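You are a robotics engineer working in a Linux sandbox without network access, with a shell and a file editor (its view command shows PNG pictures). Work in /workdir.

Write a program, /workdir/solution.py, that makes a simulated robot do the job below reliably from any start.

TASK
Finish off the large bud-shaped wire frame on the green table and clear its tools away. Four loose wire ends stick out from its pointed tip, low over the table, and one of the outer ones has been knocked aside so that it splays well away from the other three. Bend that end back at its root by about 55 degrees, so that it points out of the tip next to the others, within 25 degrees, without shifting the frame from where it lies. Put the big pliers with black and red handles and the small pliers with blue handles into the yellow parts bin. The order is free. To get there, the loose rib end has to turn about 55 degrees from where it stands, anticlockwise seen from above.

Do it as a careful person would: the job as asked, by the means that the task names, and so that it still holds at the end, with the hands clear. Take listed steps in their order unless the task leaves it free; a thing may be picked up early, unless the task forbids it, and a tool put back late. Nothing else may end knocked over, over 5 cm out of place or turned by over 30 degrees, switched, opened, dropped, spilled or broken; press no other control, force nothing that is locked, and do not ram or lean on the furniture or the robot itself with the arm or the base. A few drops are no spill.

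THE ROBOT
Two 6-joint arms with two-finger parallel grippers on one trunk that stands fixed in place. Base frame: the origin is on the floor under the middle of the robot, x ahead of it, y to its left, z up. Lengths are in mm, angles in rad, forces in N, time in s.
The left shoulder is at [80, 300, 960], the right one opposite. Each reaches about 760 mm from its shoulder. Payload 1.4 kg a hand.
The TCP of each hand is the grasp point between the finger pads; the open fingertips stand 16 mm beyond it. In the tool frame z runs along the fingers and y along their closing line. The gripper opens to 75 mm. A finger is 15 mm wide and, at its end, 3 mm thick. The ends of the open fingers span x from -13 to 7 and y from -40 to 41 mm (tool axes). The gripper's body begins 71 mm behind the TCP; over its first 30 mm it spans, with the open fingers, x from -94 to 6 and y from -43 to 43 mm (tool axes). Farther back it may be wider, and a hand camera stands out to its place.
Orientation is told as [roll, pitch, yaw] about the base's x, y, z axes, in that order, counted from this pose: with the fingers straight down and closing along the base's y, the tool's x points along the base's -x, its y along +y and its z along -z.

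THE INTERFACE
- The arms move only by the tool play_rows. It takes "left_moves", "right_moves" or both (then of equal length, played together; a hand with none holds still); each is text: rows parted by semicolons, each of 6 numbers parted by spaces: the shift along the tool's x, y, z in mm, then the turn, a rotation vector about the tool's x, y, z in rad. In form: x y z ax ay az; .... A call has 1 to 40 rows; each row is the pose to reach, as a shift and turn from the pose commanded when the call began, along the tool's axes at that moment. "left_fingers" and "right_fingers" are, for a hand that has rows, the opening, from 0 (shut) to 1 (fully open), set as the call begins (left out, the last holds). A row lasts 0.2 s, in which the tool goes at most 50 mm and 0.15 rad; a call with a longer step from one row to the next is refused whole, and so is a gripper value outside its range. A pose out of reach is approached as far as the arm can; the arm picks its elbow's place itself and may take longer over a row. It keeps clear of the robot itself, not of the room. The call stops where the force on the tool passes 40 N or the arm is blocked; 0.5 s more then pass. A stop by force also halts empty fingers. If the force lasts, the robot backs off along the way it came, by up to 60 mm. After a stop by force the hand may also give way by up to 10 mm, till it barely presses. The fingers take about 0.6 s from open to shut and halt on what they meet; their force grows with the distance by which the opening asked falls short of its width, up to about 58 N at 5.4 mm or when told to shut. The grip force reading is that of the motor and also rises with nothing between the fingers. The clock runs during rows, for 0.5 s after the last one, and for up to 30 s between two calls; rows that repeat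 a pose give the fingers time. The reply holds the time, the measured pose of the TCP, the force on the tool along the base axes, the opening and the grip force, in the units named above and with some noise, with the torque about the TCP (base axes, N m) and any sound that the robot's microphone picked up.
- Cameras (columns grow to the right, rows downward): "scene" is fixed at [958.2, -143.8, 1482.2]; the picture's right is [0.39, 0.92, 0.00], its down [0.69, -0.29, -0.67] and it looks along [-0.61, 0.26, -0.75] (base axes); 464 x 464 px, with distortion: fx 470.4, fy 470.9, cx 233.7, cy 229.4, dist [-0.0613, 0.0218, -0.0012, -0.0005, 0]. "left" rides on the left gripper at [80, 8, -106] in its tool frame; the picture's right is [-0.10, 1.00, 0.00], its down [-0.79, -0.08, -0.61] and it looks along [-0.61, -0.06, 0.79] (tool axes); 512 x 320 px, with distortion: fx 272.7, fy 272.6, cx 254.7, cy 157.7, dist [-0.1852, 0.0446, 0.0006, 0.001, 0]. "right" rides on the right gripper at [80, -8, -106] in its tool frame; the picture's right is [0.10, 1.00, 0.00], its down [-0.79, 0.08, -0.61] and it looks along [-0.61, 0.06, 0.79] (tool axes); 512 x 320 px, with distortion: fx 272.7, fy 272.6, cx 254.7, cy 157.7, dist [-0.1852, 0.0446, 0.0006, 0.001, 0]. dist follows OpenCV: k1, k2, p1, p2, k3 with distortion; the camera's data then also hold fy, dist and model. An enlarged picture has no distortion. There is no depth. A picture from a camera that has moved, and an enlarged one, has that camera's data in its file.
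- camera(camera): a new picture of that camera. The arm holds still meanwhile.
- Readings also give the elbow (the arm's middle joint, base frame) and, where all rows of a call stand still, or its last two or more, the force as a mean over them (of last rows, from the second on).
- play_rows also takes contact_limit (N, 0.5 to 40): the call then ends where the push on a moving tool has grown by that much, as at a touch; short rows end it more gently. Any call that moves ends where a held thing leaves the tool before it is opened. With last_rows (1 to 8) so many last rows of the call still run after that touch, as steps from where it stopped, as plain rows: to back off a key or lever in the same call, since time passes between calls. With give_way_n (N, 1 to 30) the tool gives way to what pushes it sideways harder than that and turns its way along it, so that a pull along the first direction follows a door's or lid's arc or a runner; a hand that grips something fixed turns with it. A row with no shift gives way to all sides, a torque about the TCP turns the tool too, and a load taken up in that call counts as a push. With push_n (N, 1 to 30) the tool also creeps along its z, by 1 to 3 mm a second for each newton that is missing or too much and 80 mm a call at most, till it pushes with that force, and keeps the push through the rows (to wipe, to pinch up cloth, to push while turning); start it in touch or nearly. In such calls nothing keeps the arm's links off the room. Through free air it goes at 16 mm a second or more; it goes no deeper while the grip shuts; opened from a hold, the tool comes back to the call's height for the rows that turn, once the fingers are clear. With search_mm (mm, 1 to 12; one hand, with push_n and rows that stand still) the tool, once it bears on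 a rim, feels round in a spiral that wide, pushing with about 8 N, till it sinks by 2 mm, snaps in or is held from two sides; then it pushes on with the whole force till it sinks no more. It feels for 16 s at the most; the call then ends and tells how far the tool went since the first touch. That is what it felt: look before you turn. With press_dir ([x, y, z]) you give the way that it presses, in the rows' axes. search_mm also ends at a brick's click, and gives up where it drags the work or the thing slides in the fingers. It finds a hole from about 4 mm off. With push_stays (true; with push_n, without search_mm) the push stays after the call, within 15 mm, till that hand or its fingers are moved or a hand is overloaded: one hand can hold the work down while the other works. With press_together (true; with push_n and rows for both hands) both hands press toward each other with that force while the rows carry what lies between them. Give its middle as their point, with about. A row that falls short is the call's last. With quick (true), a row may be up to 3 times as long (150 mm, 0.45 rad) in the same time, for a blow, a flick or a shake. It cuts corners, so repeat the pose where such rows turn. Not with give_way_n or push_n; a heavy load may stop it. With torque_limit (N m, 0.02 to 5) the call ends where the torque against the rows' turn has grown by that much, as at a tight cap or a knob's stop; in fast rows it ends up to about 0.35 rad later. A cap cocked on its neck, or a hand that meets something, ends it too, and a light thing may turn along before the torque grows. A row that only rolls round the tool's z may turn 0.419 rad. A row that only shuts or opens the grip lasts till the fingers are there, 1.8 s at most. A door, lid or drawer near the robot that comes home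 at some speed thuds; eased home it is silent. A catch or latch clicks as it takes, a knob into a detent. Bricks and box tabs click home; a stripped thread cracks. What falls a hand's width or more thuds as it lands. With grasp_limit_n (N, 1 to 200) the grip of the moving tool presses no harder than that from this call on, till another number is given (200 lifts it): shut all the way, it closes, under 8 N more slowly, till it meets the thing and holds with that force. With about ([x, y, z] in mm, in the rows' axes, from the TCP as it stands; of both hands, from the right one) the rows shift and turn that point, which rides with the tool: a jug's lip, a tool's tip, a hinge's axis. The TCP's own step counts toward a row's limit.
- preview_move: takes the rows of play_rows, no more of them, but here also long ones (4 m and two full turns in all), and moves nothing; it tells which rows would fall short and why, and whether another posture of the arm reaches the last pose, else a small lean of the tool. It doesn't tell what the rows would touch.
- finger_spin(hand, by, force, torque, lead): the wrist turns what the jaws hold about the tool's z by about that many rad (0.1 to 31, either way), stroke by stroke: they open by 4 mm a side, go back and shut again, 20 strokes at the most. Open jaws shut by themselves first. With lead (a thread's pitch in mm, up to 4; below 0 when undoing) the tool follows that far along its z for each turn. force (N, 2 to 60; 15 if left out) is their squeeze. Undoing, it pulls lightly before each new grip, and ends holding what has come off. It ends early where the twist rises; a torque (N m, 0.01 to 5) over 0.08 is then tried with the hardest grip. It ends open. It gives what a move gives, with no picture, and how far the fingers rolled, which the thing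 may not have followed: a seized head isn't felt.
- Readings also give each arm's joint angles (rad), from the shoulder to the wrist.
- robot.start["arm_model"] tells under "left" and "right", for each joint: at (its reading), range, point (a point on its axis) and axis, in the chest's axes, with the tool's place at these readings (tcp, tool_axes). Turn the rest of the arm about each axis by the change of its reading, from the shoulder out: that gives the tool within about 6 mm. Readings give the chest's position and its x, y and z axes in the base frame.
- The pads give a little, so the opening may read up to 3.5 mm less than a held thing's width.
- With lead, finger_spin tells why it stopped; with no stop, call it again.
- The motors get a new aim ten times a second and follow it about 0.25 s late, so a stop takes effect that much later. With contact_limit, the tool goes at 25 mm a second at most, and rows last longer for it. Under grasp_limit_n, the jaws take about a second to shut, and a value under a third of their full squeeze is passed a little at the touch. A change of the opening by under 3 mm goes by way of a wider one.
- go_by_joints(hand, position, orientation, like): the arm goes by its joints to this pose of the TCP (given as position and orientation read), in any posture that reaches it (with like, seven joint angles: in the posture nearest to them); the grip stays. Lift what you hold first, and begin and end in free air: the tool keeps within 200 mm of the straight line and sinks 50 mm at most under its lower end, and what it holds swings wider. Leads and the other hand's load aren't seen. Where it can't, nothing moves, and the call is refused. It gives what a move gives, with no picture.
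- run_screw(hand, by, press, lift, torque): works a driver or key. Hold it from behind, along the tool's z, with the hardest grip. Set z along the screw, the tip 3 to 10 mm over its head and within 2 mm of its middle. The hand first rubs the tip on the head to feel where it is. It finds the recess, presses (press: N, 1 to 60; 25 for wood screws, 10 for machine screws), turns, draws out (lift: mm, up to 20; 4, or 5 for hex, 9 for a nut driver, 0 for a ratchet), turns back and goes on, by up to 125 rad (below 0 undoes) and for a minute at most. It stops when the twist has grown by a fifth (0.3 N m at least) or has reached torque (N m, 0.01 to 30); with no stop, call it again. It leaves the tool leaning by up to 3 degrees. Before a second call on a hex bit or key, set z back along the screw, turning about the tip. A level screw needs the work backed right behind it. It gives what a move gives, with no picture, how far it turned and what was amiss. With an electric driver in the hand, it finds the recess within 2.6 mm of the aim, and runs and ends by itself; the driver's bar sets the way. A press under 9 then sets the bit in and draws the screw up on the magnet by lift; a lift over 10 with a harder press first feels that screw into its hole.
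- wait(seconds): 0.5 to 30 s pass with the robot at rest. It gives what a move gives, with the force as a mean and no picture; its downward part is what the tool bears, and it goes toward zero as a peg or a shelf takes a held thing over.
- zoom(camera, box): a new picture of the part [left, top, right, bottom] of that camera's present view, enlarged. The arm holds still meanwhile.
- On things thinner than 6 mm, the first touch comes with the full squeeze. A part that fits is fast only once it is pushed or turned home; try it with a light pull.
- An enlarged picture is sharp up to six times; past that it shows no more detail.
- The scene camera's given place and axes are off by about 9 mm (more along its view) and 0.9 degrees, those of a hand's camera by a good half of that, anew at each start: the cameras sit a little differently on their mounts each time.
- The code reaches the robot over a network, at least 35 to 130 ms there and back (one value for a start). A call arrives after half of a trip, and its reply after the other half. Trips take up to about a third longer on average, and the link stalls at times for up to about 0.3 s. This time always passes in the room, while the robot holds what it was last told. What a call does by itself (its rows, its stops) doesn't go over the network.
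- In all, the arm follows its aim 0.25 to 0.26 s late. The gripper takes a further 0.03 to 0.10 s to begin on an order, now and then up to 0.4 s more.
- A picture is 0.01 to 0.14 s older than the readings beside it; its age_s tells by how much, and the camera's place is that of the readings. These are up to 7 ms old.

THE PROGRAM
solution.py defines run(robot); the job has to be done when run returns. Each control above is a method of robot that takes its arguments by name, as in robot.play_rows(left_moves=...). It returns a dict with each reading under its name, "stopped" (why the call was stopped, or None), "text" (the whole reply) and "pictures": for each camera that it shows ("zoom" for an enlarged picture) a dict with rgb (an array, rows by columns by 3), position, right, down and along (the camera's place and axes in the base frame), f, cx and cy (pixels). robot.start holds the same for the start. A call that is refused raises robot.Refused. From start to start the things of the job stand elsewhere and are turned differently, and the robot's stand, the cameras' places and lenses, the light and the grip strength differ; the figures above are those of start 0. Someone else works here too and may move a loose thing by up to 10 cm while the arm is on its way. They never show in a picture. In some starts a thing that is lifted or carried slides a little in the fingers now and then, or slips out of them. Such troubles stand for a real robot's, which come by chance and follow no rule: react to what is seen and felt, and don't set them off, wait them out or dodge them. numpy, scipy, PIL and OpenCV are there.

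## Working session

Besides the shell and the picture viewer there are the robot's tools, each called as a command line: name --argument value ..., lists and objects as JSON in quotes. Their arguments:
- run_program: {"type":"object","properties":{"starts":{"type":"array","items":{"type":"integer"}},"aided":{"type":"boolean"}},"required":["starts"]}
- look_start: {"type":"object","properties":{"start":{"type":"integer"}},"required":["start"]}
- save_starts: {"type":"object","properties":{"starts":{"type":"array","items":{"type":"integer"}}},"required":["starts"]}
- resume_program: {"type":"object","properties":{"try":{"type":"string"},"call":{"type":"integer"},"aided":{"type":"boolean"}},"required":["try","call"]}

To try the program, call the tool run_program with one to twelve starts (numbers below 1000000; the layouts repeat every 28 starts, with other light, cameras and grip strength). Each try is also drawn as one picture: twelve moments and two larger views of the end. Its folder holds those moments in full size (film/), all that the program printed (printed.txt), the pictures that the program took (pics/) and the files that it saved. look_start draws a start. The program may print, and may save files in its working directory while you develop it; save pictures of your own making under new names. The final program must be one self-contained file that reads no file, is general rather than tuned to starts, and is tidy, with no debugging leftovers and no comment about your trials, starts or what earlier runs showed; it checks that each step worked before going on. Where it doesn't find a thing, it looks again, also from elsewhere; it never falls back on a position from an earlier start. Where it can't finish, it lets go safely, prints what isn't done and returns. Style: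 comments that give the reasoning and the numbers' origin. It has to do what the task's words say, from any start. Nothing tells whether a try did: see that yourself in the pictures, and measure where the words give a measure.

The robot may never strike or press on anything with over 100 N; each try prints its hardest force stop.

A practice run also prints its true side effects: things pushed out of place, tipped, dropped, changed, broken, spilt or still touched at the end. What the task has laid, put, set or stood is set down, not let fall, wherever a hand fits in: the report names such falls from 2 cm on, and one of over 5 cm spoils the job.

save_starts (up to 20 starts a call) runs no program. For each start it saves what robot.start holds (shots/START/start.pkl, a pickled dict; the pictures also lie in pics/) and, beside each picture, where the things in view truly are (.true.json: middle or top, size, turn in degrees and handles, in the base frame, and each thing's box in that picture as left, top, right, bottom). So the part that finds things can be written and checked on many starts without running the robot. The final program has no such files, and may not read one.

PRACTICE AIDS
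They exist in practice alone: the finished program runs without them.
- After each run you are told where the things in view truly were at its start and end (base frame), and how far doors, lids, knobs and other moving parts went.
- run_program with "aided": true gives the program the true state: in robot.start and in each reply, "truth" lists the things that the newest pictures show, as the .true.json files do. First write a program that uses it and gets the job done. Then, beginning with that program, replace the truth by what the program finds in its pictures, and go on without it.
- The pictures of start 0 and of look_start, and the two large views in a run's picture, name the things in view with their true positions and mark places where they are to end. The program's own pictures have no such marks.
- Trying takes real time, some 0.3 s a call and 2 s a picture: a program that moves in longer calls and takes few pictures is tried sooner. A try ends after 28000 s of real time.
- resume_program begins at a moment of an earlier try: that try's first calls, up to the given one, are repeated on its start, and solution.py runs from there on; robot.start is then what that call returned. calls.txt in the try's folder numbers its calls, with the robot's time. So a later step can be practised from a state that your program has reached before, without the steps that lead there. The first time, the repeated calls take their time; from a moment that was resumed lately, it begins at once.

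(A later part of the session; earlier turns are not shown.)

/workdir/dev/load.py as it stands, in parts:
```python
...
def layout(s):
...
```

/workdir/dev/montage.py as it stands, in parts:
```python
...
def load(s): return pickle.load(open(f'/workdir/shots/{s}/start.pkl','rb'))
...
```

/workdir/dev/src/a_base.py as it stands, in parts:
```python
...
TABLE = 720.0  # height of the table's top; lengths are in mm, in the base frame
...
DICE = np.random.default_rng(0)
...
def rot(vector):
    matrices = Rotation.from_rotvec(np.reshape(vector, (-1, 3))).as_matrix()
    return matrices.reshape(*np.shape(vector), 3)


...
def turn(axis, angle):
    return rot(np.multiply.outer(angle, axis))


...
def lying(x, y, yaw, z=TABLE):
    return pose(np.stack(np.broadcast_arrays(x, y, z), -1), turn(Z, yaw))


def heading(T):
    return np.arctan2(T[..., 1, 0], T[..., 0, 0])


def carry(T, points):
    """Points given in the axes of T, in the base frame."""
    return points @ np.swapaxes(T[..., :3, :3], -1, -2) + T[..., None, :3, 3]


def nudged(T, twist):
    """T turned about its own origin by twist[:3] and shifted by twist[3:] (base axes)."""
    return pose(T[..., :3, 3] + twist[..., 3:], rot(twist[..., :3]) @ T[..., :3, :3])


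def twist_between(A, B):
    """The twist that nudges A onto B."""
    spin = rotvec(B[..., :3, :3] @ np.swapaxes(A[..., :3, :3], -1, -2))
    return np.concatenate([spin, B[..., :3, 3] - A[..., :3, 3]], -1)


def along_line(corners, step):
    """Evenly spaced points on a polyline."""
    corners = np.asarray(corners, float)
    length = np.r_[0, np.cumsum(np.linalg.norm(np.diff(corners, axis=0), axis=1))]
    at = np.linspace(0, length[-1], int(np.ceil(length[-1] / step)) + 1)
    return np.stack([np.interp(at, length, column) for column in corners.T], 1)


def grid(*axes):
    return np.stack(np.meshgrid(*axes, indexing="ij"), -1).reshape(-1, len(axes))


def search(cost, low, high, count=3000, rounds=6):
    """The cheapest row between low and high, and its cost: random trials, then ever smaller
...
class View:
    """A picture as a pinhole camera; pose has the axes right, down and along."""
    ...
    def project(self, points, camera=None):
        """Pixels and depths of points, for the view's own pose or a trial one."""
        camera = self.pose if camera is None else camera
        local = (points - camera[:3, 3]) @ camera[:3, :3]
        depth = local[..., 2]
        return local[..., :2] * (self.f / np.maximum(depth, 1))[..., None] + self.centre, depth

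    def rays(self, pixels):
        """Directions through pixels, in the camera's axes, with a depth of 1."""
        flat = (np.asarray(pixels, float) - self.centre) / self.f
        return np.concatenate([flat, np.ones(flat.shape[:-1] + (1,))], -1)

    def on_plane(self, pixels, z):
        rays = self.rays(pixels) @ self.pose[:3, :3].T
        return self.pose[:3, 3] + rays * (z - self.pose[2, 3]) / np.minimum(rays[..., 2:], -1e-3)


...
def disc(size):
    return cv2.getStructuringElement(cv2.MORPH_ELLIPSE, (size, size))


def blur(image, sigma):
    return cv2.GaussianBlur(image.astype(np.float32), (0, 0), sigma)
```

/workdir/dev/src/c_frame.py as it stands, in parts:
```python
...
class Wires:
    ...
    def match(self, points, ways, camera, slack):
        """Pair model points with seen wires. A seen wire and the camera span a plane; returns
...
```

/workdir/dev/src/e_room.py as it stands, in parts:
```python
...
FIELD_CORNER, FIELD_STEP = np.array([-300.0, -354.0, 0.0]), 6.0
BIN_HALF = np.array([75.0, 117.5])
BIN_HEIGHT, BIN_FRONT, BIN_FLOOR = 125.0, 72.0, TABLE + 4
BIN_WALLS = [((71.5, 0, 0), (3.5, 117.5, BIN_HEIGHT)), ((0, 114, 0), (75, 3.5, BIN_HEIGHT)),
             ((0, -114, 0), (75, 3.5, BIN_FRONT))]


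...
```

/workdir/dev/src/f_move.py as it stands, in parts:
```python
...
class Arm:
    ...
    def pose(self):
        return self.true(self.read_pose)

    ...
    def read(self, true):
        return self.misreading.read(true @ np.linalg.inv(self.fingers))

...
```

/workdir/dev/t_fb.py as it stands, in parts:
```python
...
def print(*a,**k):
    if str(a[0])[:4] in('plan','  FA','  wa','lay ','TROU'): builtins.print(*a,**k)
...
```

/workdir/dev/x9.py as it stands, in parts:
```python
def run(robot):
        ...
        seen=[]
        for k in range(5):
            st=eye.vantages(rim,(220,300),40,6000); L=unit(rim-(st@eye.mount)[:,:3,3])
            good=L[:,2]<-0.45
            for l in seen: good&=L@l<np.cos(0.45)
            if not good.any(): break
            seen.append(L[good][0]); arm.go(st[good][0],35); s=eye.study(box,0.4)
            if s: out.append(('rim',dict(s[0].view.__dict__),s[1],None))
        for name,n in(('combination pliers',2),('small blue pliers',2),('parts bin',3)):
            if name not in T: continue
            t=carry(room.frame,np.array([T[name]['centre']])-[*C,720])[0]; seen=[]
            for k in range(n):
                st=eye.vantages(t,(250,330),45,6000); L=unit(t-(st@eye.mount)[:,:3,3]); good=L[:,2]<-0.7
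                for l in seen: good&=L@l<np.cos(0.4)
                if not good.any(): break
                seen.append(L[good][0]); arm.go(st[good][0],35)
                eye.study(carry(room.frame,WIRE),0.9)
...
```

View /workdir/viz/a.png

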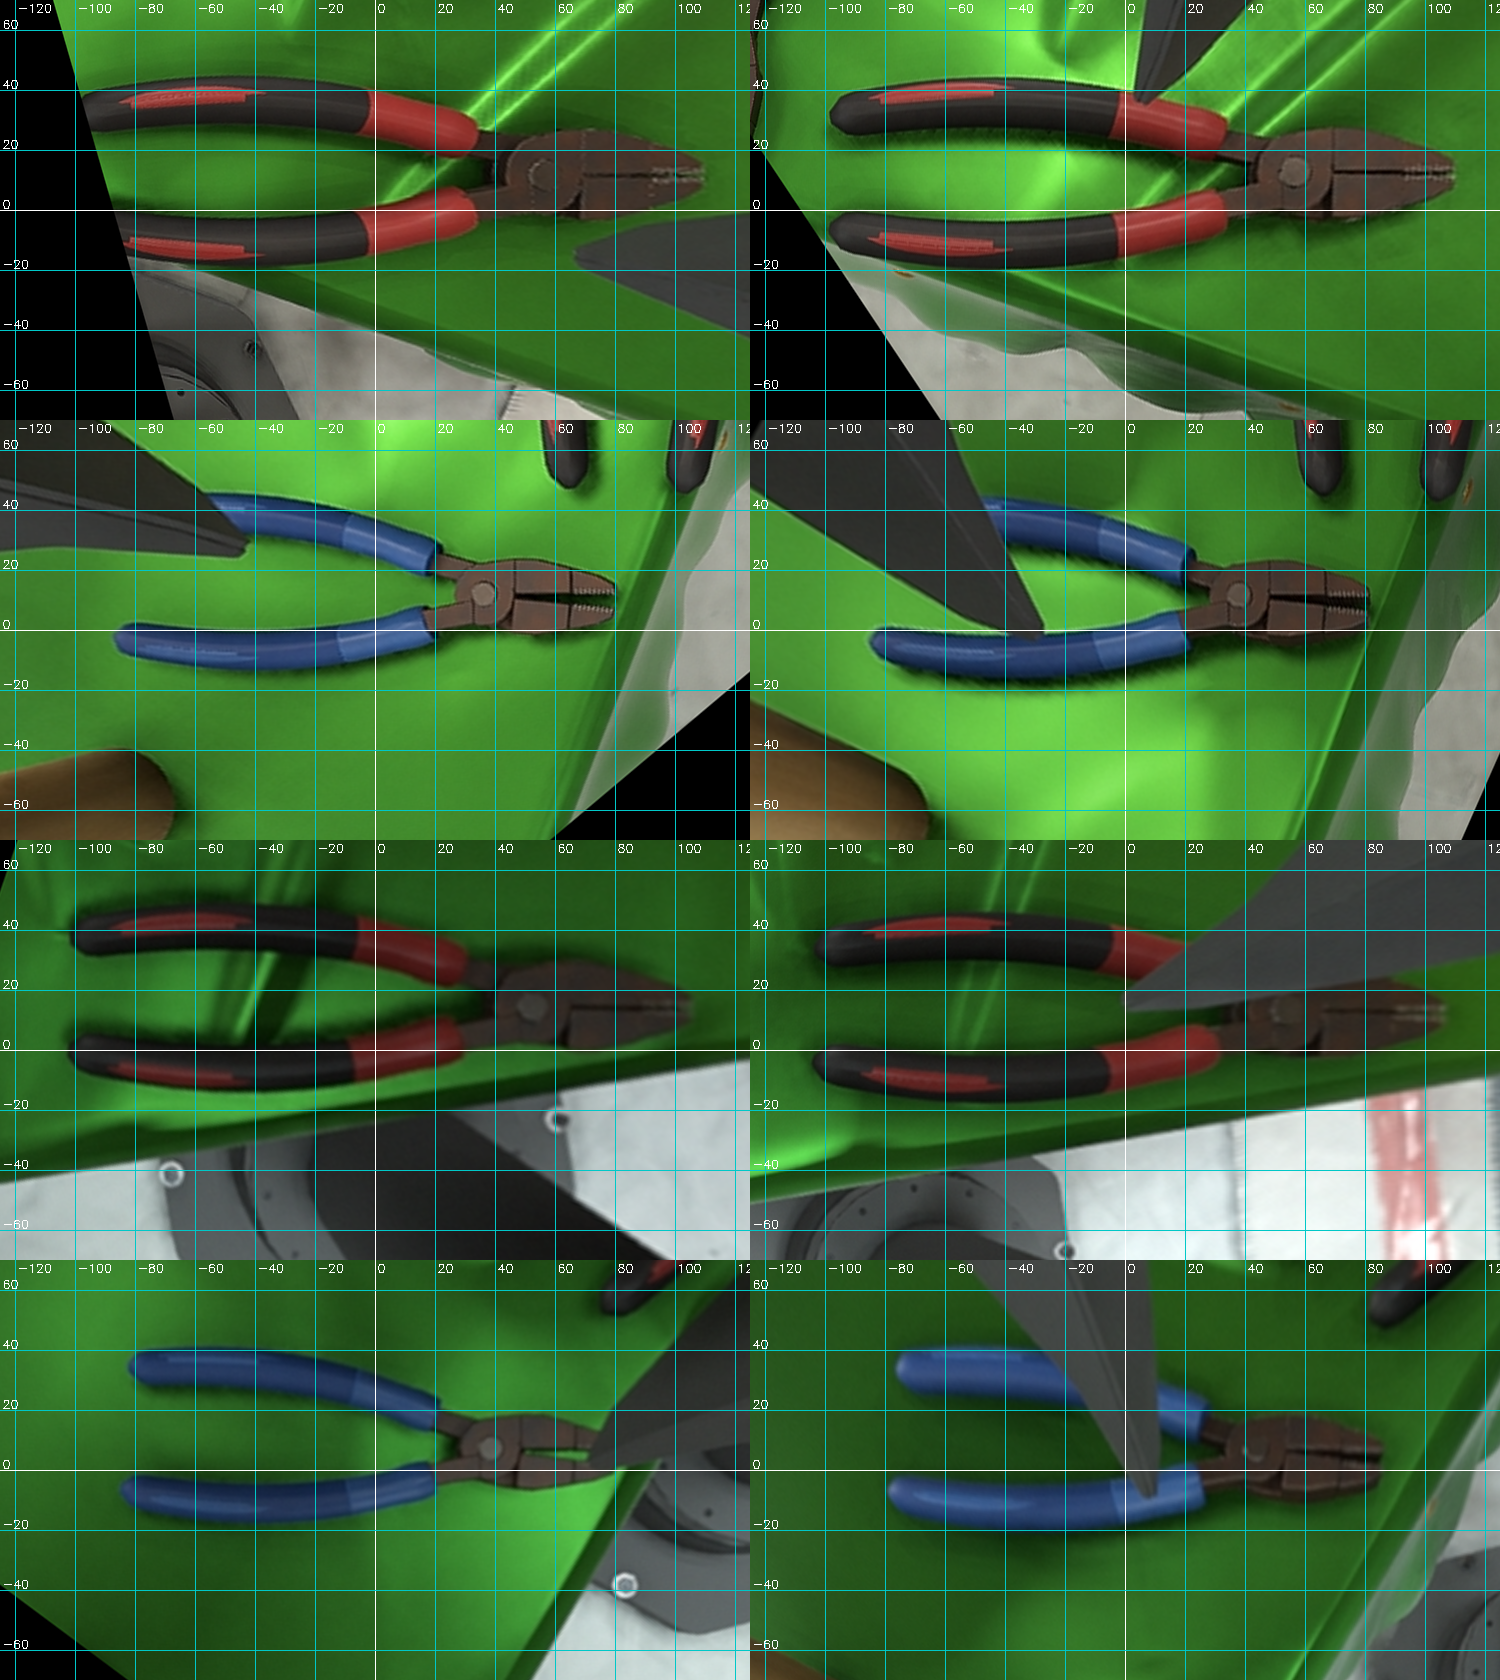

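```bash
cd /workdir; cat > dev/t_bn.py <<'E'
exec(open('/workdir/dev/load.py').read())
def V(d):
    v=View.__new__(View); v.__dict__.update(d); return v
ims=[]; K=1.5
def lines(F=60,S=35):
    L=[]
    for s in(1,-1):
        L.append([(75*s,117.5,0),(75*s,117.5,125),(75*s,-117.5+S,125),(75*s,-117.5,F),(75*s,-117.5,0),(75*s,117.5,0)])
    for y,z in((117.5,125),(117.5,0),(-117.5,0),(-117.5,F)): L.append([(75,y,z),(-75,y,z)])
    return L
for run in('021_start0','021_start13'):
    out,T,C=pickle.load(open(f'/workdir/runs/{run}/pics.pkl','rb'))
    for tag,d,cam in out:
        if 'bin' not in tag: continue
        v=V(d); t=T[tag]; P=lying(*(np.array(t['centre'][:2])-C),np.radians(t['yaw']),0)
        im=cv2.resize(v.rgb[...,::-1],None,fx=K,fy=K,interpolation=cv2.INTER_CUBIC)
        for l in lines():
            px=(v.project(carry(P,np.array(l,float)),cam)[0]+.5)*K
            cv2.polylines(im,[px.astype(np.int32)],False,(255,0,0),1,cv2.LINE_AA)
        ims.append(im); print(run,tag,(np.linalg.inv(P)@cam)[:3,3].round())
while len(ims)%2: ims.append(ims[0]*0)
cv2.imwrite('/workdir/viz/a.png',np.vstack([np.hstack(ims[i:i+2]) for i in range(0,len(ims),2)]))
E
rm -f viz/a.png; python3 dev/t_bn.py
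```

```text
021_start0 combination pliers [-139.   36.  243.]
021_start0 combination pliers [-66. -46. 260.]
021_start0 parts bin [  69. -193.  295.]
021_start0 parts bin [ 182. -100.  297.]
021_start0 parts bin [178.  16. 287.]
021_start13 combination pliers [-94.  55. 310.]
021_start13 combination pliers [-173.  -19.  251.]
021_start13 parts bin [ -48. -224.  299.]
021_start13 parts bin [-26. -87. 349.]
021_start13 parts bin [  71. -170.  301.]
```

View /workdir/viz/a.png

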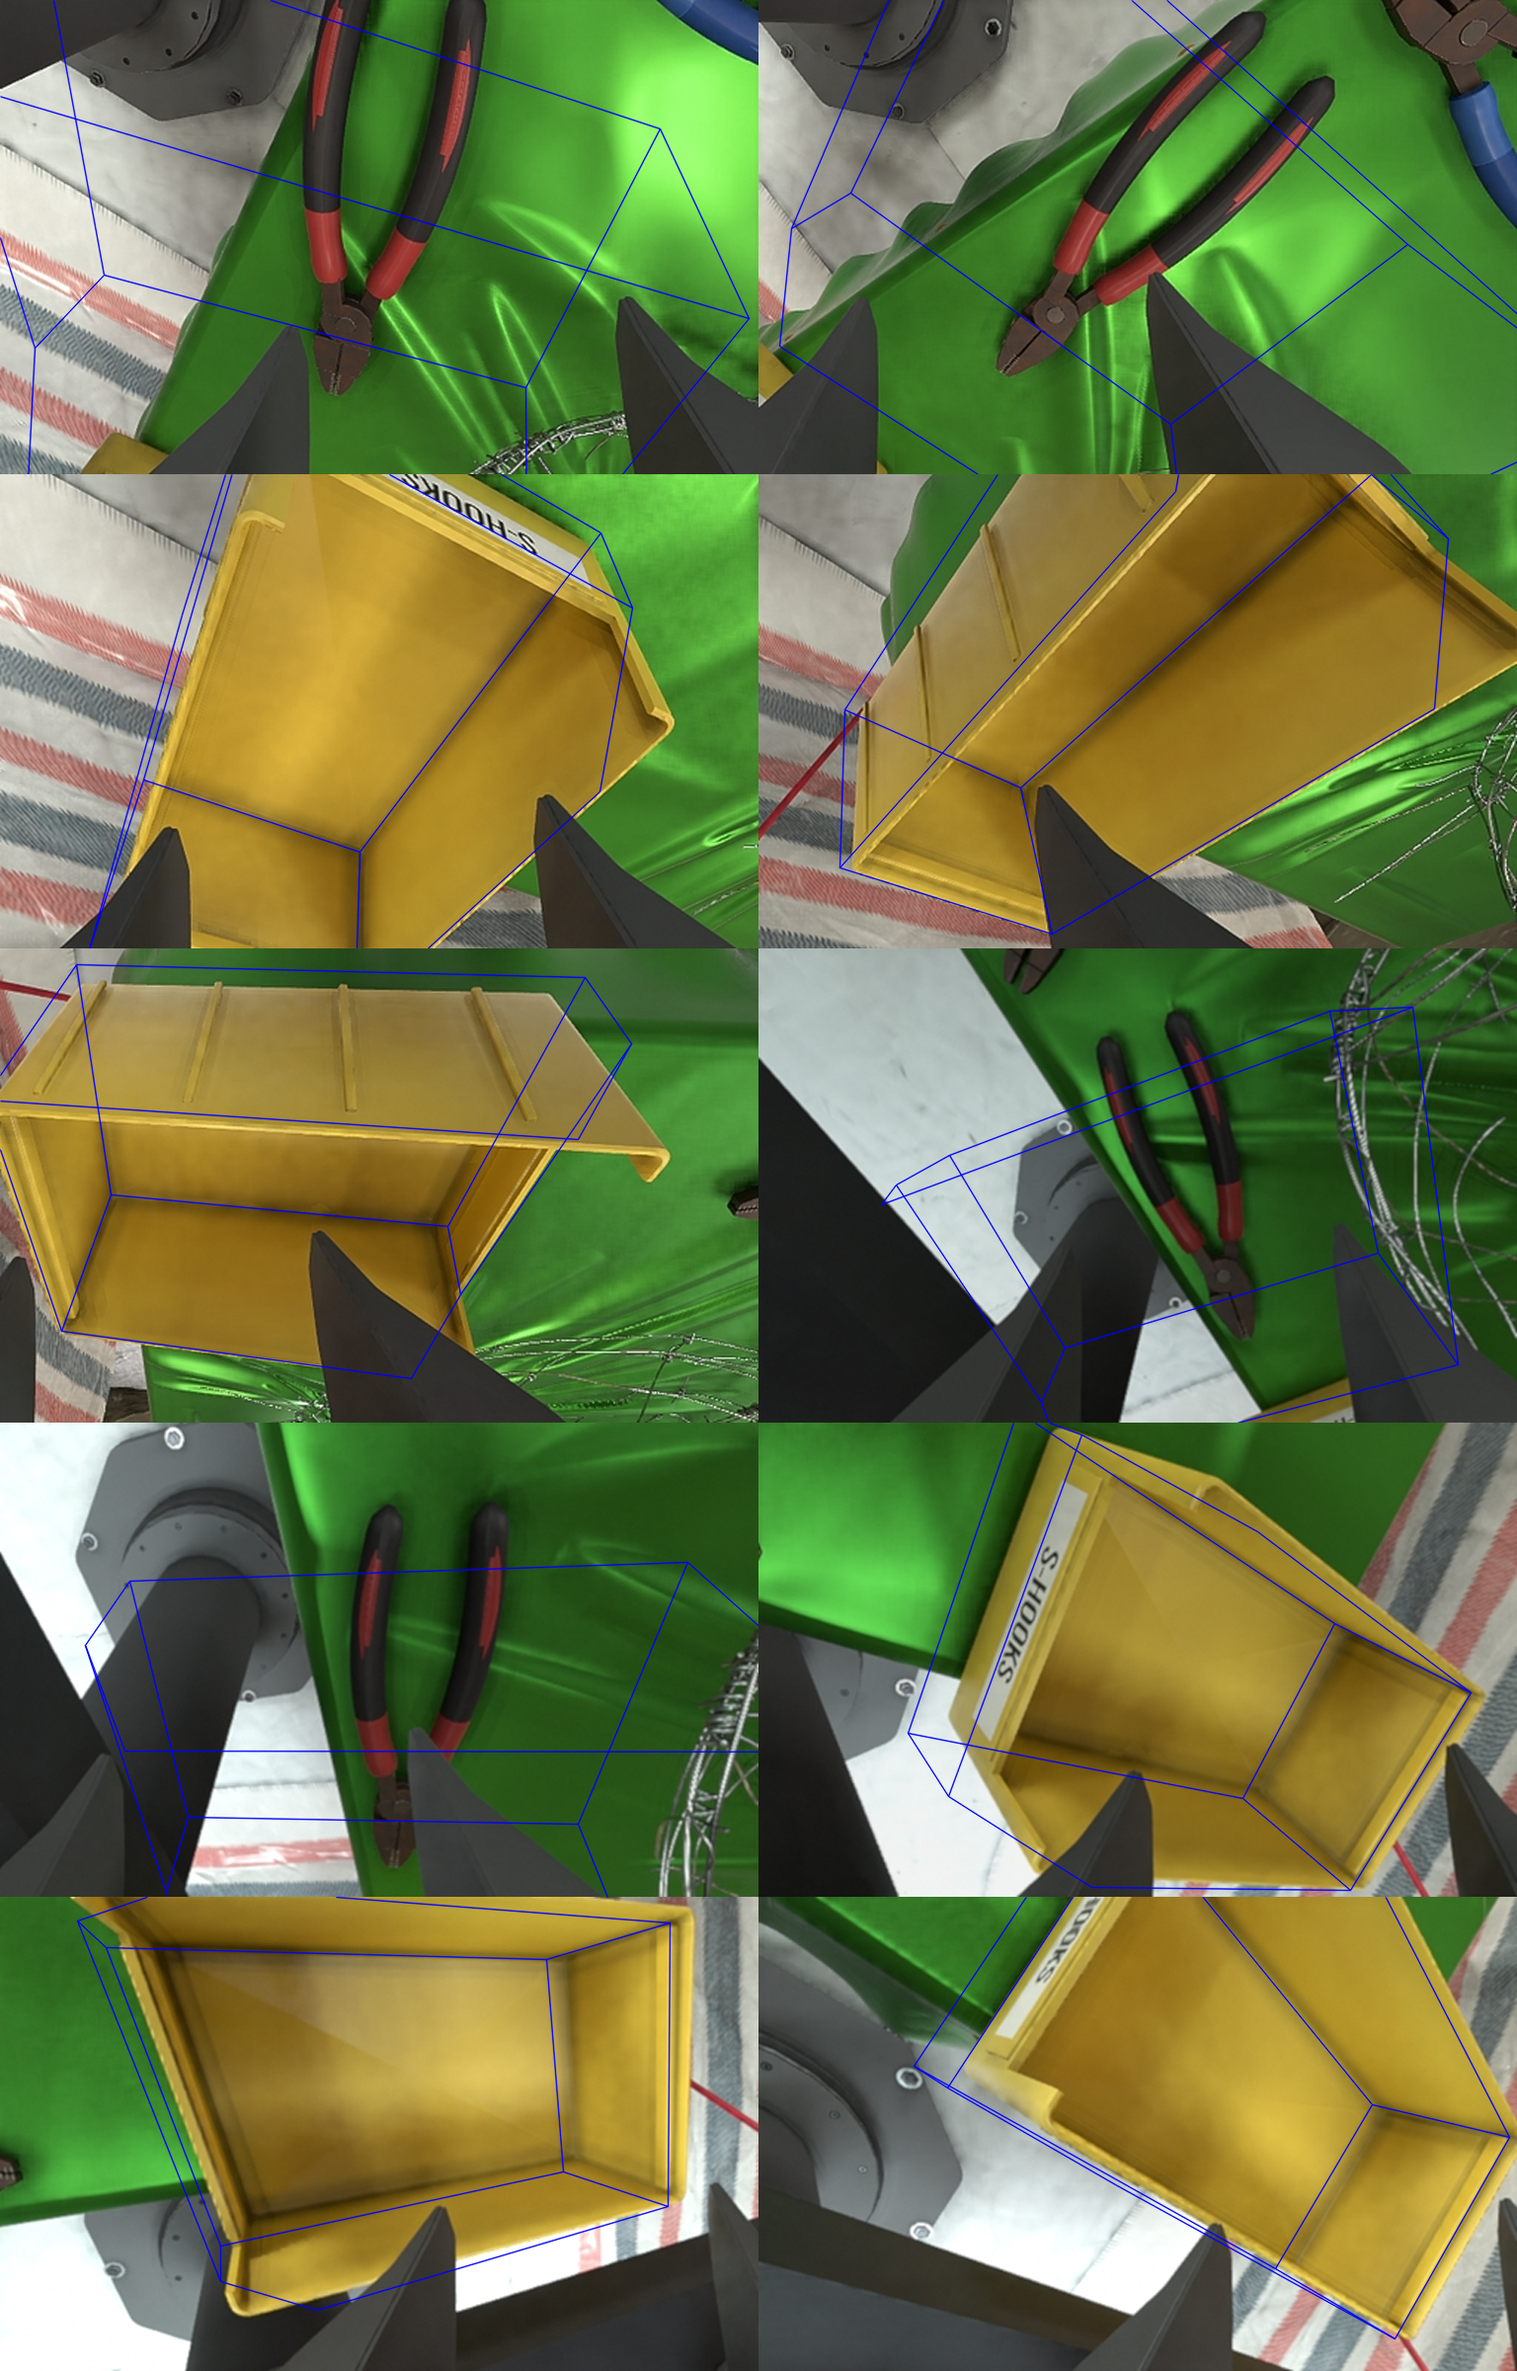

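```bash
cd /workdir; cat > dev/t_bn2.py <<'E'
exec(open('/workdir/dev/load.py').read())
def V(d):
    v=View.__new__(View); v.__dict__.update(d); return v
views=[]
for run in('021_start0','021_start13'):
    out,T,C=pickle.load(open(f'/workdir/runs/{run}/pics.pkl','rb'))
    for tag,d,cam in out:
        if tag=='parts bin':
            t=T[tag]; P=lying(*(np.array(t['centre'][:2])-C),np.radians(t['yaw']),0); views.append((V(d),np.linalg.inv(P)@cam))
def M(p):
    a,b,a0,b0,F,l,L0,L1,Lx,e,ez=p; H=125; bf=lambda z:b0+(b-b0)*z/H; af=lambda z:a0+(a-a0)*z/H
    D={}
    for n,s in(('+',1),('-',-1)):
        D['tf'+n]=(s*a,-b,H); D['tb'+n]=(s*a,b,H); D['lip'+n]=(s*(a-l),-b,H); D['bf'+n]=(s*a0,-b0,0); D['bb'+n]=(s*a0,b0,0)
        D['ff'+n]=(s*(a0-2.5),-b0+2.5,3); D['fb'+n]=(s*(a0-2.5),b0-2.5,3); D['F'+n]=(s*(af(F)-l),-bf(F),F)
        D['L0'+n]=(s*Lx,-bf(L0)-1,L0); D['L1'+n]=(s*Lx,-bf(L1)-1,L1); D['e'+n]=(s*(a-6),b-e,ez)
    return D
obs=[(0,0,480,{'tf+':(245,519),'tf-':(684,735),'lip-':(662,720),'lip+':(287,531),'fb-':(365,862),'F-':(613,610),'L1-':(596,590),'L0-':(574,552)}),
(1,768,480,{'tb+':(864,878),'tb-':(1062,945),'fb-':(1038,802),'bb+':(878,712),'ff-':(1366,513)}),
(2,0,960,{'tf+':(680,1167),'lip+':(660,1196),'bf+':(558,1006),'bb+':(90,996),'fb-':(114,1214),'ff-':(440,1243),'tb-':(66,1348),'tf-':(482,1374),'e-':(78,1333)}),
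(3,768,1440,{'bf-':(1072,1445),'bf+':(961,1738),'tf-':(1228,1492),'tb-':(1503,1718),'tf+':(1050,1895),'fb-':(1366,1650),'fb+':(1272,1828),'L0-':(1083,1502),'L1-':(1102,1511),'L0+':(986,1753),'L1+':(1003,1763),'F-':(1119,1500),'F+':(1012,1788)}),
(4,0,1920,{'tb-':(702,1932),'tb+':(695,2227),'tf+':(236,2346),'fb-':(574,1985),'fb+':(582,2190),'ff+':(254,2246)}),
(5,768,1920,{'tf+':(1058,2150),'lip+':(1072,2112),'tb+':(1424,2370),'fb-':(1397,2137),'L0+':(1009,2055),'L1+':(1021,2064)})]
def res(x):
    D=M(x[:11]); r=[]
    for k,ox,oy,pts in obs:
        v,cam=views[k]; tw=x[11+6*k:17+6*k]; c=nudged(cam,tw)
        for n,q in pts.items(): r+=list((v.project(np.array(D[n],float),c)[0]+.5)*1.5-(np.array(q)-[ox,oy]))
        r+=list(tw/([0.02]*3+[6]*3)*2)
    return np.array(r)
x0=np.r_[75,117.5,69,111,55,13,20,40,55,8,110,np.zeros(36)]
s=least_squares(res,x0,loss='soft_l1',f_scale=3); print(dict(zip('a b a0 b0 F l L0 L1 Lx e ez'.split(),s.x[:11].round(1)))); print((s.x[11:].reshape(6,6)*([57]*3+[1]*3)).round(1)); print(np.abs(s.fun).round())
E
python3 dev/t_bn2.py
```

```text
{'a': np.float64(72.6), 'b': np.float64(116.2), 'a0': np.float64(71.6), 'b0': np.float64(112.8), 'F': np.float64(61.0), 'l': np.float64(11.0), 'L0': np.float64(30.4), 'L1': np.float64(53.0), 'Lx': np.float64(53.6), 'e': np.float64(5.9), 'ez': np.float64(116.9)}
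[[-0.1  0.6  0.1  6.3  0.3 -0.5]
 [ 0.2 -1.   0.8  5.9 -2.4  6.4]
 [-0.9 -1.  -0.1  1.9  2.3  7.2]
 [-1.4  0.4  0.5  8.6 -2.6 -0.4]
 [-2.5  0.1  0.4  6.2  3.5 -3.5]
 [-0.2 -1.2  0.9  0.6 -3.8 -4.7]]
[ 1.  4.  4.  3.  1.  1.  0.  5.  0.  4.  1.  2.  2.  0.  7. 10.  0.  1.  0.  2.  0.  0.  1.  2.  2.  0.  0.  5.  6.  6.  1.  1.  0.  2.  1.  2.  1.  2.  2.
  0.  2.  1.  1.  1.  1.  0.  6.  1.  2.  4.  1.  1.  2. 24.  0.  0.  2.  2.  0.  1.  1.  2.  2.  2.  1. 10.  1.  3.  3.  2.  1.  1.  3.  4.  3. 10.  4.  1.
  0.  0.  3. 13.  2.  1.  3.  3.  5.  1.  2.  1.  1.  3.  1.  0.  1.  5.  0.  1.  0.  1.  3.  2.  2.  2.  0.  4.  4.  0.  1.  2.  1.  1.  4.  3.  5.  2.  1.
  0.  1.  1.  2.  3.  1.  0.  0.  2.  2.  0.  1.  2.]
```

```bash
cd /workdir; cat > dev/src/g_things.py <<'E'


# ---------------------------------------------------------------- finding the loose things

def ramp(value, zero, one):
    return np.clip((value - zero) / (one - zero), 0, 1).astype(np.float32)


class Colours:
    """How well each pixel of a view matches each colour, from 0 to 1. Ratios of the channels
    hardly change with the light. Typical pixels: cloth 60 140 40, bin 200 160 45 (130 90 10 in
    its shade), wood 190 135 80, red grip 170 55 50, blue grip 45 80 150."""

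    def __init__(self, view):
        self.view = view
        red, green, blue = np.moveaxis(blur(view.rgb, 0.8) + 3, -1, 0) * view.valid + 1e-3
        warm = ramp(blue / red, 0.75, 0.6) * ramp(red / green, 0.85, 1.0)
        hue = (green - blue) / np.maximum(red - blue, 1)  # 0 for red, 1 for yellow
        self.cloth = ramp(green / np.maximum(red, blue), 1.1, 1.35)
        self.yellow = warm * ramp(hue, 0.5, 0.6)
        self.wood = warm * ramp(hue, 0.3, 0.4) * ramp(hue, 0.72, 0.62)
        self.red = ramp(red / np.maximum(green, blue), 1.5, 2.0)
        self.blue = ramp(blue / red, 1.4, 1.9) * ramp(blue / green, 1.1, 1.3)
        # Dark or vivid pixels may be a hand or pliers in front of what is sought.
        lit = ramp(green / np.percentile(green[view.valid], 90), 0.4, 0.6)
        self.behind = np.maximum(self.cloth, 0.5 * lit * (1 - np.maximum(self.red, self.blue)))


def box_hits(poses, size, origin, rays):
    """For boxes that stand at these poses: which rays hit them, and where they enter and leave."""
    axes = poses[:, :3, :3].astype(np.float32)
    start = (origin - poses[:, None, :3, 3]).astype(np.float32) @ axes
    ways = rays.astype(np.float32) @ axes + 1e-9
    low, high = ((np.float32(size * corner) - start) / ways for corner in ([-1, -1, 0], 1))
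    enter, leave = np.minimum(low, high).max(-1), np.maximum(low, high).min(-1)
    return enter < leave, start + enter[..., None] * ways, start + leave[..., None] * ways


def bin_cover(poses, origin, rays):
    """Which rays meet yellow: not those on the label, nor those that leave over the low front."""
    hit, enter, leave = box_hits(poses, BIN_SIZE, origin, rays)
    for (x, y, z), half, low, high in ((enter.T, 53, 30, 53), (leave.T, BIN_MOUTH, BIN_FRONT, 999)):
        hit &= ~((y < 0.1 - BIN_SIZE[1]) & (np.abs(x) < half) & (low < z) & (z < high)).T
    return hit


def mandrel_cover(poses, origin, rays):
    return box_hits(poses, MANDREL_SIZE * [0.8, 0.8, 1], origin, rays)[0]


class Outline:
    """Pixels on both sides of the edge of a coloured patch, most of them close to it, to lay a
    solid's outline on."""

    def __init__(self, colours, colour, patch, cover):
        view, self.cover = colours.view, cover
        weights = np.where(patch, 1, -colours.behind * (colour < 0.5))
        apart = sum(ndimage.distance_transform_edt(side) for side in (patch, ~patch))
        chance = (np.abs(weights) / (apart + np.sqrt(patch.sum()) / 30) ** 2).ravel()
        chosen = DICE.choice(patch.size, 1200, p=chance / chance.sum())
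        pixels = np.transpose(np.unravel_index(chosen, patch.shape)[::-1])
        self.origin, self.rays = view.pose[:3, 3], view.rays(pixels) @ view.pose[:3, :3].T
        self.wanted = patch.ravel()[chosen]

    def misfit(self, poses):
        """The share of pixels on the wrong side; for many poses at once, a fifth of them do."""
        few = slice(None, None, 5 if len(poses) > 1000 else 1)
        return (self.cover(poses, self.origin, self.rays[few]) != self.wanted[few]).mean(1)

    def fit(self, near, reach, swivel):
        """The best pose within reach and swivel of near. Its height may be off by a little, as
        the camera's is; a step from near costs a little, which settles what the view leaves open."""
        def poses(steps):
            return near @ lying(*steps.T[:2], steps[:, 3], steps[:, 2])

        def cost(steps):
            return self.misfit(poses(steps)) + 1e-3 * np.abs(steps[:, :3]) @ [4 / reach, 4 / reach, 1]
        limits = np.array([reach, reach, 12, swivel])
        step = search(cost, -limits, limits, 4000, 10)[0]
        return poses(step[None])[0], self.misfit(poses(step[None]))[0]


def patches(colours, colour, size):
    """Patches of a colour that could be a solid of this size on the table, the largest first, each
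    with a rough pose. Closing bridges the wires in front of it."""
    view = colours.view
    mask = cv2.morphologyEx((colour > 0.5).astype(np.uint8), cv2.MORPH_OPEN, disc(3))
    count, labels, stats, middles = cv2.connectedComponentsWithStats(mask)
    places = view.on_plane(middles, TABLE + size[2] / 2)
    scales = view.f / np.maximum(view.project(places)[1], 1)
    shares = stats[:, cv2.CC_STAT_AREA] / scales ** 2 / (2 * size[1] * size[2])
    good = (shares > 0.03) & (np.abs(places[:, :2] - [500, 100]) < [400, 650]).all(1)
    good[0] = False
    for k in np.argsort(-shares * good)[:min(good.sum(), 3)]:
        if shares[k] > 0.15:
            parts = good & (np.linalg.norm(places - places[k], axis=1) < 1.5 * size[1])
            yield parts[labels], lying(*places[k, :2], 0)


def find_bin(colours, known=None):
    """The bin's pose, or None. Its two ends look much alike; where the view doesn't tell them
    apart, the known pose must."""
    for patch, rough in patches(colours, colours.yellow, BIN_SIZE):
        outline = Outline(colours, colours.yellow, patch, bin_cover)
        found = outline.fit(rough, 110, np.pi)[0]
        if known is not None:
            found = min(outline.fit(found, 15, 0.1), outline.fit(known, 25, 0.15), key=lambda f: f[1])[0]
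        fits = [outline.fit(lying(*found[:2, 3], heading(found) + flip), 15, 0.1) for flip in (0, np.pi)]
        (found, misfit), (other, worse) = sorted(fits, key=lambda fit: fit[1])
        print("bin %.3f %.3f" % (misfit, worse), end=" ")
        if misfit < 0.2 and worse - misfit > 0.02:
            return found
        if misfit < 0.2 and known is not None:
            return found if found[:3, 1] @ known[:3, 1] > 0 else other
        return found
    return None


def find_mandrel(colours):
    for patch, rough in patches(colours, colours.wood, MANDREL_SIZE):
        found, misfit = Outline(colours, colours.wood, patch, mandrel_cover).fit(rough, 50, 0.8)
        print("mandrel %.3f" % misfit, end=" ")
        if misfit < 0.2:
            return found
    return None
E
python3 - <<'E'
import re
p='/workdir/dev/src/e_room.py'; s=open(p).read()
s=s.replace('''BIN_HALF = np.array([75.0, 117.5])
BIN_HEIGHT, BIN_FRONT, BIN_FLOOR = 125.0, 72.0, TABLE + 4
BIN_WALLS = [((71.5, 0, 0), (3.5, 117.5, BIN_HEIGHT)), ((0, 114, 0), (75, 3.5, BIN_HEIGHT)),
             ((0, -114, 0), (75, 3.5, BIN_FRONT))]
''','''BIN_SIZE, MANDREL_SIZE = np.array([[72.5, 115.5, 125], [20, 20, 120]])
BIN_MOUTH, BIN_FRONT, BIN_FLOOR = 61.0, 61.0, 4.0
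BIN_WALLS = [((71.5, 0, 0), (3.5, 117.5, 125)), ((0, 114, 0), (75, 3.5, 125)),
             ((0, -114, 0), (75, 3.5, BIN_FRONT)), ((68, -114, 0), (7, 3.5, 125))]
''')
open(p,'w').write(s)
E
cat > dev/t_fi.py <<'E'
exec(open('/workdir/dev/load.py').read())
ims=[]
for s in map(int,sys.argv[1:]) if sys.argv[1:] else range(32):
    st=pickle.load(open(f'/workdir/shots/{s}/start.pkl','rb')); r,T,C=layout(s)
    v=View(st['pictures']['scene']); t0=time.time(); c=Colours(v); print(s,end=' ')
    b=find_bin(c); m=find_mandrel(c)
    if b is not None and r.bin is not None: print((b-r.bin)[:3,3].round(),'%.0f'%np.degrees(twist_between(r.bin,b)[2]),end=' ')
    if m is not None: print((m[:3,3]-np.r_[C+[-196,396],720]).round(),end='')
    print(' %.1fs'%(time.time()-t0))
E
python3 dev/t_fi.py
```

```text
0 bin 0.061 0.084 mandrel 0.530 mandrel 0.027 [6. 6. 6.] -0 [ 4.  8. -5.] 3.6s
1 bin 0.079 0.096 mandrel 0.043 [ 2. -8.  2.] 1 [-3. -5. -0.] 3.2s
2 bin 0.124 0.138 mandrel 0.060 [10. 18. 12.] 179 [ 4. 12. -0.] 2.9s
3 bin 0.053 0.138 mandrel 0.063 [ 32. -36.  -2.] 1 [ 38. -35.  -0.] 2.7s
4 bin 0.094 0.168 mandrel 0.048 [-14. -11.  12.] 1 [-22. -11.  -6.] 3.1s
5 bin 0.046 0.111 mandrel 0.072 [ -7. -10.  11.] -0 [-6. -4. -1.] 3.2s
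6 bin 0.068 0.133 mandrel 0.066 [4. 1. 6.] 0 [ 1.  6. -0.] 3.2s
7 bin 0.058 0.110 mandrel 0.036 [ 25.  15. -12.] 1 [ 14. -10.  -0.] 3.2s
8 bin 0.071 0.130 mandrel 0.506 mandrel 0.593 mandrel 0.034 [ -1. -14.  12.] 1 [-4. -9. -0.] 4.6s
9 bin 0.035 0.068 mandrel 0.124 [ 9.  1. -8.] 0 [ 5. -5. -0.] 3.1s
10 bin 0.062 0.094 mandrel 0.037 [ 2. -2. 12.] -1 [-9.  5. -5.] 3.2s
11 bin 0.047 0.086 mandrel 0.044 [ 4. -0. 10.] -0 [-1. 15. -5.] 3.0s
12 bin 0.097 0.111 mandrel 0.050 [-6. -0.  6.] -1 [1. 2. 1.] 3.1s
13 bin 0.061 0.133 [ -4. -15.  -1.] 1  2.5s
14 bin 0.032 0.081 [ 0. 11.  3.] -1  2.6s
15 bin 0.064 0.118 mandrel 0.045 [ 0. 18. -5.] -1 [11. -7. -0.] 3.3s
16 bin 0.055 0.193 mandrel 0.074 [ 13. -15.   9.] 0 [  8. -15.   1.] 3.1s
17 bin 0.059 0.111 mandrel 0.040 [12. 12.  0.] 0 [ 9. 18. -3.] 2.8s
18 bin 0.063 0.165 mandrel 0.053 [-0.  3.  8.] 0 [6. 9. 6.] 3.0s
19 bin 0.058 0.078 mandrel 0.511 mandrel 0.048 [ 12. -12.   0.] 1 [  7. -17.  -6.] 3.8s
20 bin 0.083 0.110 mandrel 0.065 [-13. -18.   0.] 0 [  5. -24.  -0.] 3.1s
21 bin 0.084 0.145 mandrel 0.037 [11. -3.  0.] -1 [ 14. -11.  -5.] 2.7s
22 bin 0.043 0.129 mandrel 0.060 [-8.  5. -1.] -0 [ 5. -4.  3.] 2.7s
23 bin 0.051 0.145 mandrel 0.177 [0. 8. 9.] 1 [-19.   7.  -0.] 2.8s
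24 bin 0.064 0.140 mandrel 0.044 [ 5. -7.  2.] 1 [ 8. -4.  2.] 3.6s
25 bin 0.184 0.236 mandrel 0.033 [ -22. -101.   -0.] -165 [-24.   1.  -0.] 3.4s
26 bin 0.049 0.132 mandrel 0.133 [-25. -18.  -2.] -1 [-14. -17.  -0.] 2.5s
27 bin 0.104 0.130 mandrel 0.616 mandrel 0.402 mandrel 0.037 [10. 15. 12.] -1 [16. 40.  0.] 4.1s
28 bin 0.053 0.112 mandrel 0.054 [ 6. -8.  1.] 1 [ 6. -5. -1.] 3.1s
29 bin 0.060 0.092 mandrel 0.050 [ 33. -11.  12.] 1 [17. -3. -0.] 2.9s
30 bin 0.121 0.138 mandrel 0.117 [-2. -7. 12.] 0 [-3. -1.  1.] 3.0s
31 bin 0.050 0.109 mandrel 0.048 [ 11.   0. -11.] 0 [16. -9. -0.] 2.8s
```

```bash
cd /workdir; cat >> dev/src/g_things.py <<'E'


class Pliers:
    """A pair of pliers. Its axes sit half way along it, at half its thickness; x points to the
    jaws. Both pairs have the same outline, the blue one at 0.8 of the size."""

    # One half of the big pair from the jaw's tip to the handle's end, traced in pictures, as
    # balls: x, y, radius. The rivet is at x = 50 and the grips begin at x = 28.
    HALF = along_line([(101, 1, 3.5), (85, 5, 6.5), (65, 7, 8), (45, 6, 7.5), (33, 9.5, 4.5),
                       (26, 11.5, 7.5), (-7, 19, 7.5), (-30, 22.5, 7.5), (-50, 23, 7.5),
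                       (-70, 22, 7.3), (-98, 18, 7)], 6)

    def __init__(self, name, scale, colour, coloured_to):
        self.name, self.scale, self.colour = name, scale, colour
        self.rest = 9.5 * scale  # height of its middle when it lies
        self.pose, self.spread = None, 0.05
        self.stowed = False
        # A pattern of points and their weights for two maps, "not the ground" and the grips'
        # colour: for each, the mean over the pliers less the mean beside them.
        x, y, radius = self.HALF.T
        aside = np.multiply.outer([0, -0.55, 0.55, -1.45, 1.45], radius)
        points = np.stack([x + 0 * aside, y + aside], -1).reshape(-1, 2)
        on = np.repeat([True] * 3 + [False] * 2, len(x))
        kept = on | (points[:, 1] > 2)
        ends = grid([106.5, 108, 110], [0, 2, 4]), grid([-107, -108.5, -110], [15, 18, 21])
        points = np.vstack([points[kept], *ends])
        on = np.r_[on[kept], [False] * 18]
        coloured = on & (points[:, 0] < 26) & (points[:, 0] > coloured_to)
        plain = ~coloured & (~on | (points[:, 0] > -45))
        self.pattern = points
        self.weights = np.tile([on / on.sum() - ~on / (~on).sum(),
                                coloured / coloured.sum() - plain / plain.sum()], 2) / 2

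    def opened(self, half, spread):
        """Points of one half as those of both, with the pliers opened by spread (rad)."""
        y = half[:, 1] + np.multiply.outer(spread, np.abs(half[:, 0] - 50)) / 2
        return self.scale * np.concatenate([np.stack([half[:, 0] + 0 * y, side * y, 0 * y], -1)
                                            for side in (1, -1)], -2)

    def balls(self, spread):
        return self.opened(self.HALF[::-2], spread), self.scale * np.tile(self.HALF[::-2, 2], 2)

    def maps(self, colours):
        ground = np.maximum(colours.cloth, colours.yellow)
        return np.where(colours.view.valid, 0.5 - ground, 0), getattr(colours, self.colour)

    def fit(self, colours, near, swivels, reaches):
        """The best pose within these turns about, and shifts along, the axes of near; its spread;
        and its score, which is 2 for a perfect match."""
        maps = self.maps(colours)
        limits = np.r_[swivels, reaches]

        def cost(steps):
            poses = near @ pose(steps[:, 3:6], rot(steps[:, :3]))
            pixels = colours.view.project(carry(poses, self.opened(self.pattern, steps[:, 6])))[0]
            pixels = pixels.astype(np.float32)
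            score = sum(cv2.remap(image, pixels, None, cv2.INTER_LINEAR) @ weights
                        for image, weights in zip(maps, self.weights))
            return 0.01 * np.abs(steps[:, :6] / np.maximum(limits, 1e-6)).sum(1) - score
        step, least = search(cost, np.r_[-limits, 0], np.r_[limits, 0.2], 4000, 10)
        return near @ pose(step[3:6], rot(step[:3])), step[6], -least

    def find(self, colours):
        """Like fit, but anywhere on the table: the pattern slides over a map of it, at all
        headings."""
        step, height = 3, TABLE + self.rest
        xs, ys = np.arange(150, 800, step), np.arange(-450, 800, step)
        places = grid(xs, ys, [height]).reshape(len(xs), len(ys), 3)
        pixels = colours.view.project(places)[0].astype(np.float32)
        flats = [blur(cv2.remap(image, pixels, None, cv2.INTER_LINEAR), 0.8)
                 for image in self.maps(colours)]
        guesses = []
        for yaw in np.radians(np.arange(0, 360, 5)):
            cells = np.round(self.opened(self.pattern, 0.05) @ turn(Z, yaw).T / step).astype(int) + 40
            score = 0
            for flat, weights in zip(flats, self.weights):
                kernel = np.zeros((81, 81), np.float32)
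                np.add.at(kernel, (cells[:, 0], cells[:, 1]), weights)
                score = score + cv2.filter2D(flat, -1, kernel, borderType=cv2.BORDER_CONSTANT)
            guesses.append((score.max(), pose(places.reshape(-1, 3)[score.argmax()], turn(Z, yaw))))
        near = max(guesses, key=lambda guess: guess[0])[1]
        return self.fit(colours, near, [0, 0, 0.1], [10, 10, 10])
E
cat > dev/t_fp.py <<'E'
exec(open('/workdir/dev/load.py').read())
PL={'combination pliers':Pliers('big',1,'red',-5),'small blue pliers':Pliers('blue',.8,'blue',-110)}
def V(d):
    v=View.__new__(View); v.__dict__.update(d); return v
def rep(c,T,off):
    for n,p in PL.items():
        P,sp,sc=p.find(c); o='%s %.2f '%(p.name,sc)
        if n in T:
            t=lying(*(T[n]['centre'][:2]+off),np.radians(T[n]['yaw']),720+p.rest)@pose([0,12.5*p.scale,0]); d=np.linalg.inv(t)@P
            o+='%-18s %4.0f sp%3.0f'%(d[:3,3].round().astype(int).tolist(),np.degrees(heading(d)),np.degrees(sp))
        print(o,end=' | ')
    print()
for s in range(32):
    st=pickle.load(open(f'/workdir/shots/{s}/start.pkl','rb')); r,T,C=layout(s); t0=time.time()
    print('%2d'%s,end=' '); rep(Colours(View(st['pictures']['scene'])),T,np.zeros(2))
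print(time.time()-t0)
for run in('021_start0','021_start13'):
    out,T,C=pickle.load(open(f'/workdir/runs/{run}/pics.pkl','rb'))
    for tag,d,cam in out:
        if tag=='rim': continue
        v=V(d); v.pose=lying(*C,0)@cam; c=Colours(v); print(tag[:10],end=' ')
        if 'pliers' in tag: rep(c,T,np.zeros(2))
        else:
            b=find_bin(c); t=lying(*T[tag]['centre'][:2],np.radians(T[tag]['yaw'])); d=np.linalg.inv(t)@b; print(d[:3,3].round(),np.degrees(heading(d)).round(1))
E
python3 dev/t_fp.py
```

```text
 0 big 1.20 [0, 5, 0]            -3 sp  1 | blue 1.54 [-9, 5, 9]           -3 sp  6 | 
 1 big 1.82 [8, -2, 0]            0 sp  2 | blue 1.88 [3, 4, 3]            -2 sp  7 | 
 2 big 1.02 [-13, 1, 0]          -7 sp 11 | blue 1.60 [2, -18, 6]          -3 sp  6 | 
 3 big 1.00 [-1, -54, 0]         -4 sp  5 | blue 0.72 [40, 35, 2]          -5 sp  4 | 
 4 big 0.67 [18, -29, -1]        -6 sp  3 | blue 1.10 [-13, 25, -3]        -2 sp 11 | 
 5 big 1.38 [12, -12, 1]         -3 sp  3 | blue 0.97 [20, -9, 0]          -6 sp  5 | 
 6 big 1.81 [2, -4, 0]            0 sp  3 | blue 1.40 [4, 6, 0]            -2 sp  7 | 
 7 big 0.85 [-23, 33, 1]         -3 sp  3 | blue 1.30 [15, -42, -2]        -3 sp  6 | 
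 8 big 0.99 [19, -10, 0]         -3 sp  3 | blue 1.27 [19, -4, 0]          -4 sp  8 | 
 9 big 1.82 [0, 6, -2]           -1 sp  2 | blue 1.84 [7, 0, 3]            -3 sp  6 | 
10 big 1.37 [7, -1, 10]          -2 sp  2 | blue 1.45 [7, 0, 0]            -4 sp  7 | 
11 big 1.10 [-3, -1, 4]          -0 sp  3 | blue 1.33 [9, -5, 0]           -3 sp  7 | 
12 big 1.73 [-1, 1, 10]          -1 sp  1 | blue 1.81 [1, -3, 1]           -4 sp  7 | 
13 big 0.87 [16, -1, 0]          -0 sp  5 | blue 1.18 [4, 13, 10]          -4 sp  6 | 
14 big 1.70 [12, -1, 0]          -0 sp  2 | blue 1.62 [-1, -11, 1]         -3 sp  7 | 
15 big 1.13 [-12, 7, 0]          -2 sp  2 | blue 1.47 [-12, 4, 7]          -4 sp  7 | 
16 big 1.72 [-19, -12, 0]        -2 sp  3 | blue 1.63 [-11, -10, 10]       -2 sp  6 | 
17 big 0.77 [-10, 11, 2]         -0 sp  2 | blue 1.31 [19, -11, 0]         -3 sp  8 | 
18 big 1.50 [-5, -5, 8]          -2 sp  3 | blue 1.40 [-3, -12, 9]         -3 sp  6 | 
19 big 0.85 [-12, -17, 1]         1 sp  5 | blue 1.24 [5, -23, -1]         -2 sp  7 | 
20 big 0.53 [306, -82, 0]       -85 sp  0 | blue 1.55 [-2, -20, -1]        -3 sp  6 | 
21 big 0.93 [2, 15, 0]            0 sp  3 | blue 1.86 [-12, 8, 0]          -3 sp  6 | 
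22 big 1.45 [-4, -9, 0]          -1 sp  1 | blue 1.81 [5, -5, 0]           -3 sp  6 | 
23 big 1.87 [-4, -12, -1]         1 sp  3 | blue 1.79 [-5, 13, 9]          -3 sp  7 | 
24 big 1.63 [7, 3, -4]            1 sp  2 | blue 1.40 [-5, 8, 4]           -3 sp  6 | 
25 big 1.84 [-7, -32, 0]         -1 sp  0 | blue 1.79 [30, 1, 0]           -4 sp  6 | 
26 big 0.75 [14, -23, 0]         -4 sp  2 | blue 1.04 [17, 4, 10]          -4 sp  6 | 
27 big 1.39 [-27, -4, 2]         -2 sp  2 | blue 0.81 [8, 43, -1]          -2 sp  8 | 
28 big 1.66 [9, 0, 0]             0 sp  2 | blue 1.74 [-7, 8, 9]           -3 sp  6 | 
29 big 1.86 [5, 20, -1]           1 sp  2 | blue 1.88 [-20, 11, 10]        -2 sp  7 | 
30 big 1.64 [2, -4, 10]           0 sp  2 | blue 1.38 [3, -5, 10]          -2 sp  7 | 
31 big 1.08 [11, -18, 0]         -1 sp  1 | blue 1.41 [7, 15, 0]           -3 sp  6 | 
2.582143783569336
combinatio big 1.85 [6, 0, -1]           -1 sp  0 | blue 0.64 [89, 155, 9]         88 sp  6 | 
combinatio big 1.93 [6, 1, -3]           -1 sp  1 | blue 0.66 [91, 155, 10]        88 sp  7 | 
small blue big 1.58 [2, 1, 0]             0 sp  2 | blue 1.68 [-4, 4, -2]          -3 sp  8 | 
small blue big 1.77 [2, -1, 1]            0 sp  1 | blue 1.60 [0, 2, 0]            -3 sp  7 | 
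parts bin bin 0.068 0.126 [-3.  1.  2.] -0.1
parts bin bin 0.046 0.117 [-6.  3.  0.] 1.1
parts bin bin 0.068 0.183 [-4.  2.  1.] 0.2
combinatio big 1.96 [1, 4, 0]            -2 sp  1 | blue 0.71 [138, 152, 9]        48 sp  7 | 
combinatio big 1.66 [-2, 2, 4]           -0 sp  2 | blue 0.57 [140, 150, 3]        49 sp  8 | 
small blue big 0.68 [-197, 21, -10]     -54 sp  0 | blue 1.90 [0, -1, -2]          -3 sp  7 | 
small blue big 1.29 [1, -8, -2]          -2 sp  1 | blue 1.55 [7, -7, 7]           -4 sp  5 | 
parts bin bin 0.086 0.134 [-7.  6.  9.] 0.0
parts bin bin 0.038 0.164 [-6.  8. 12.] -0.3
parts bin bin 0.158 0.223 [-1.  5. 10.] -0.5
```

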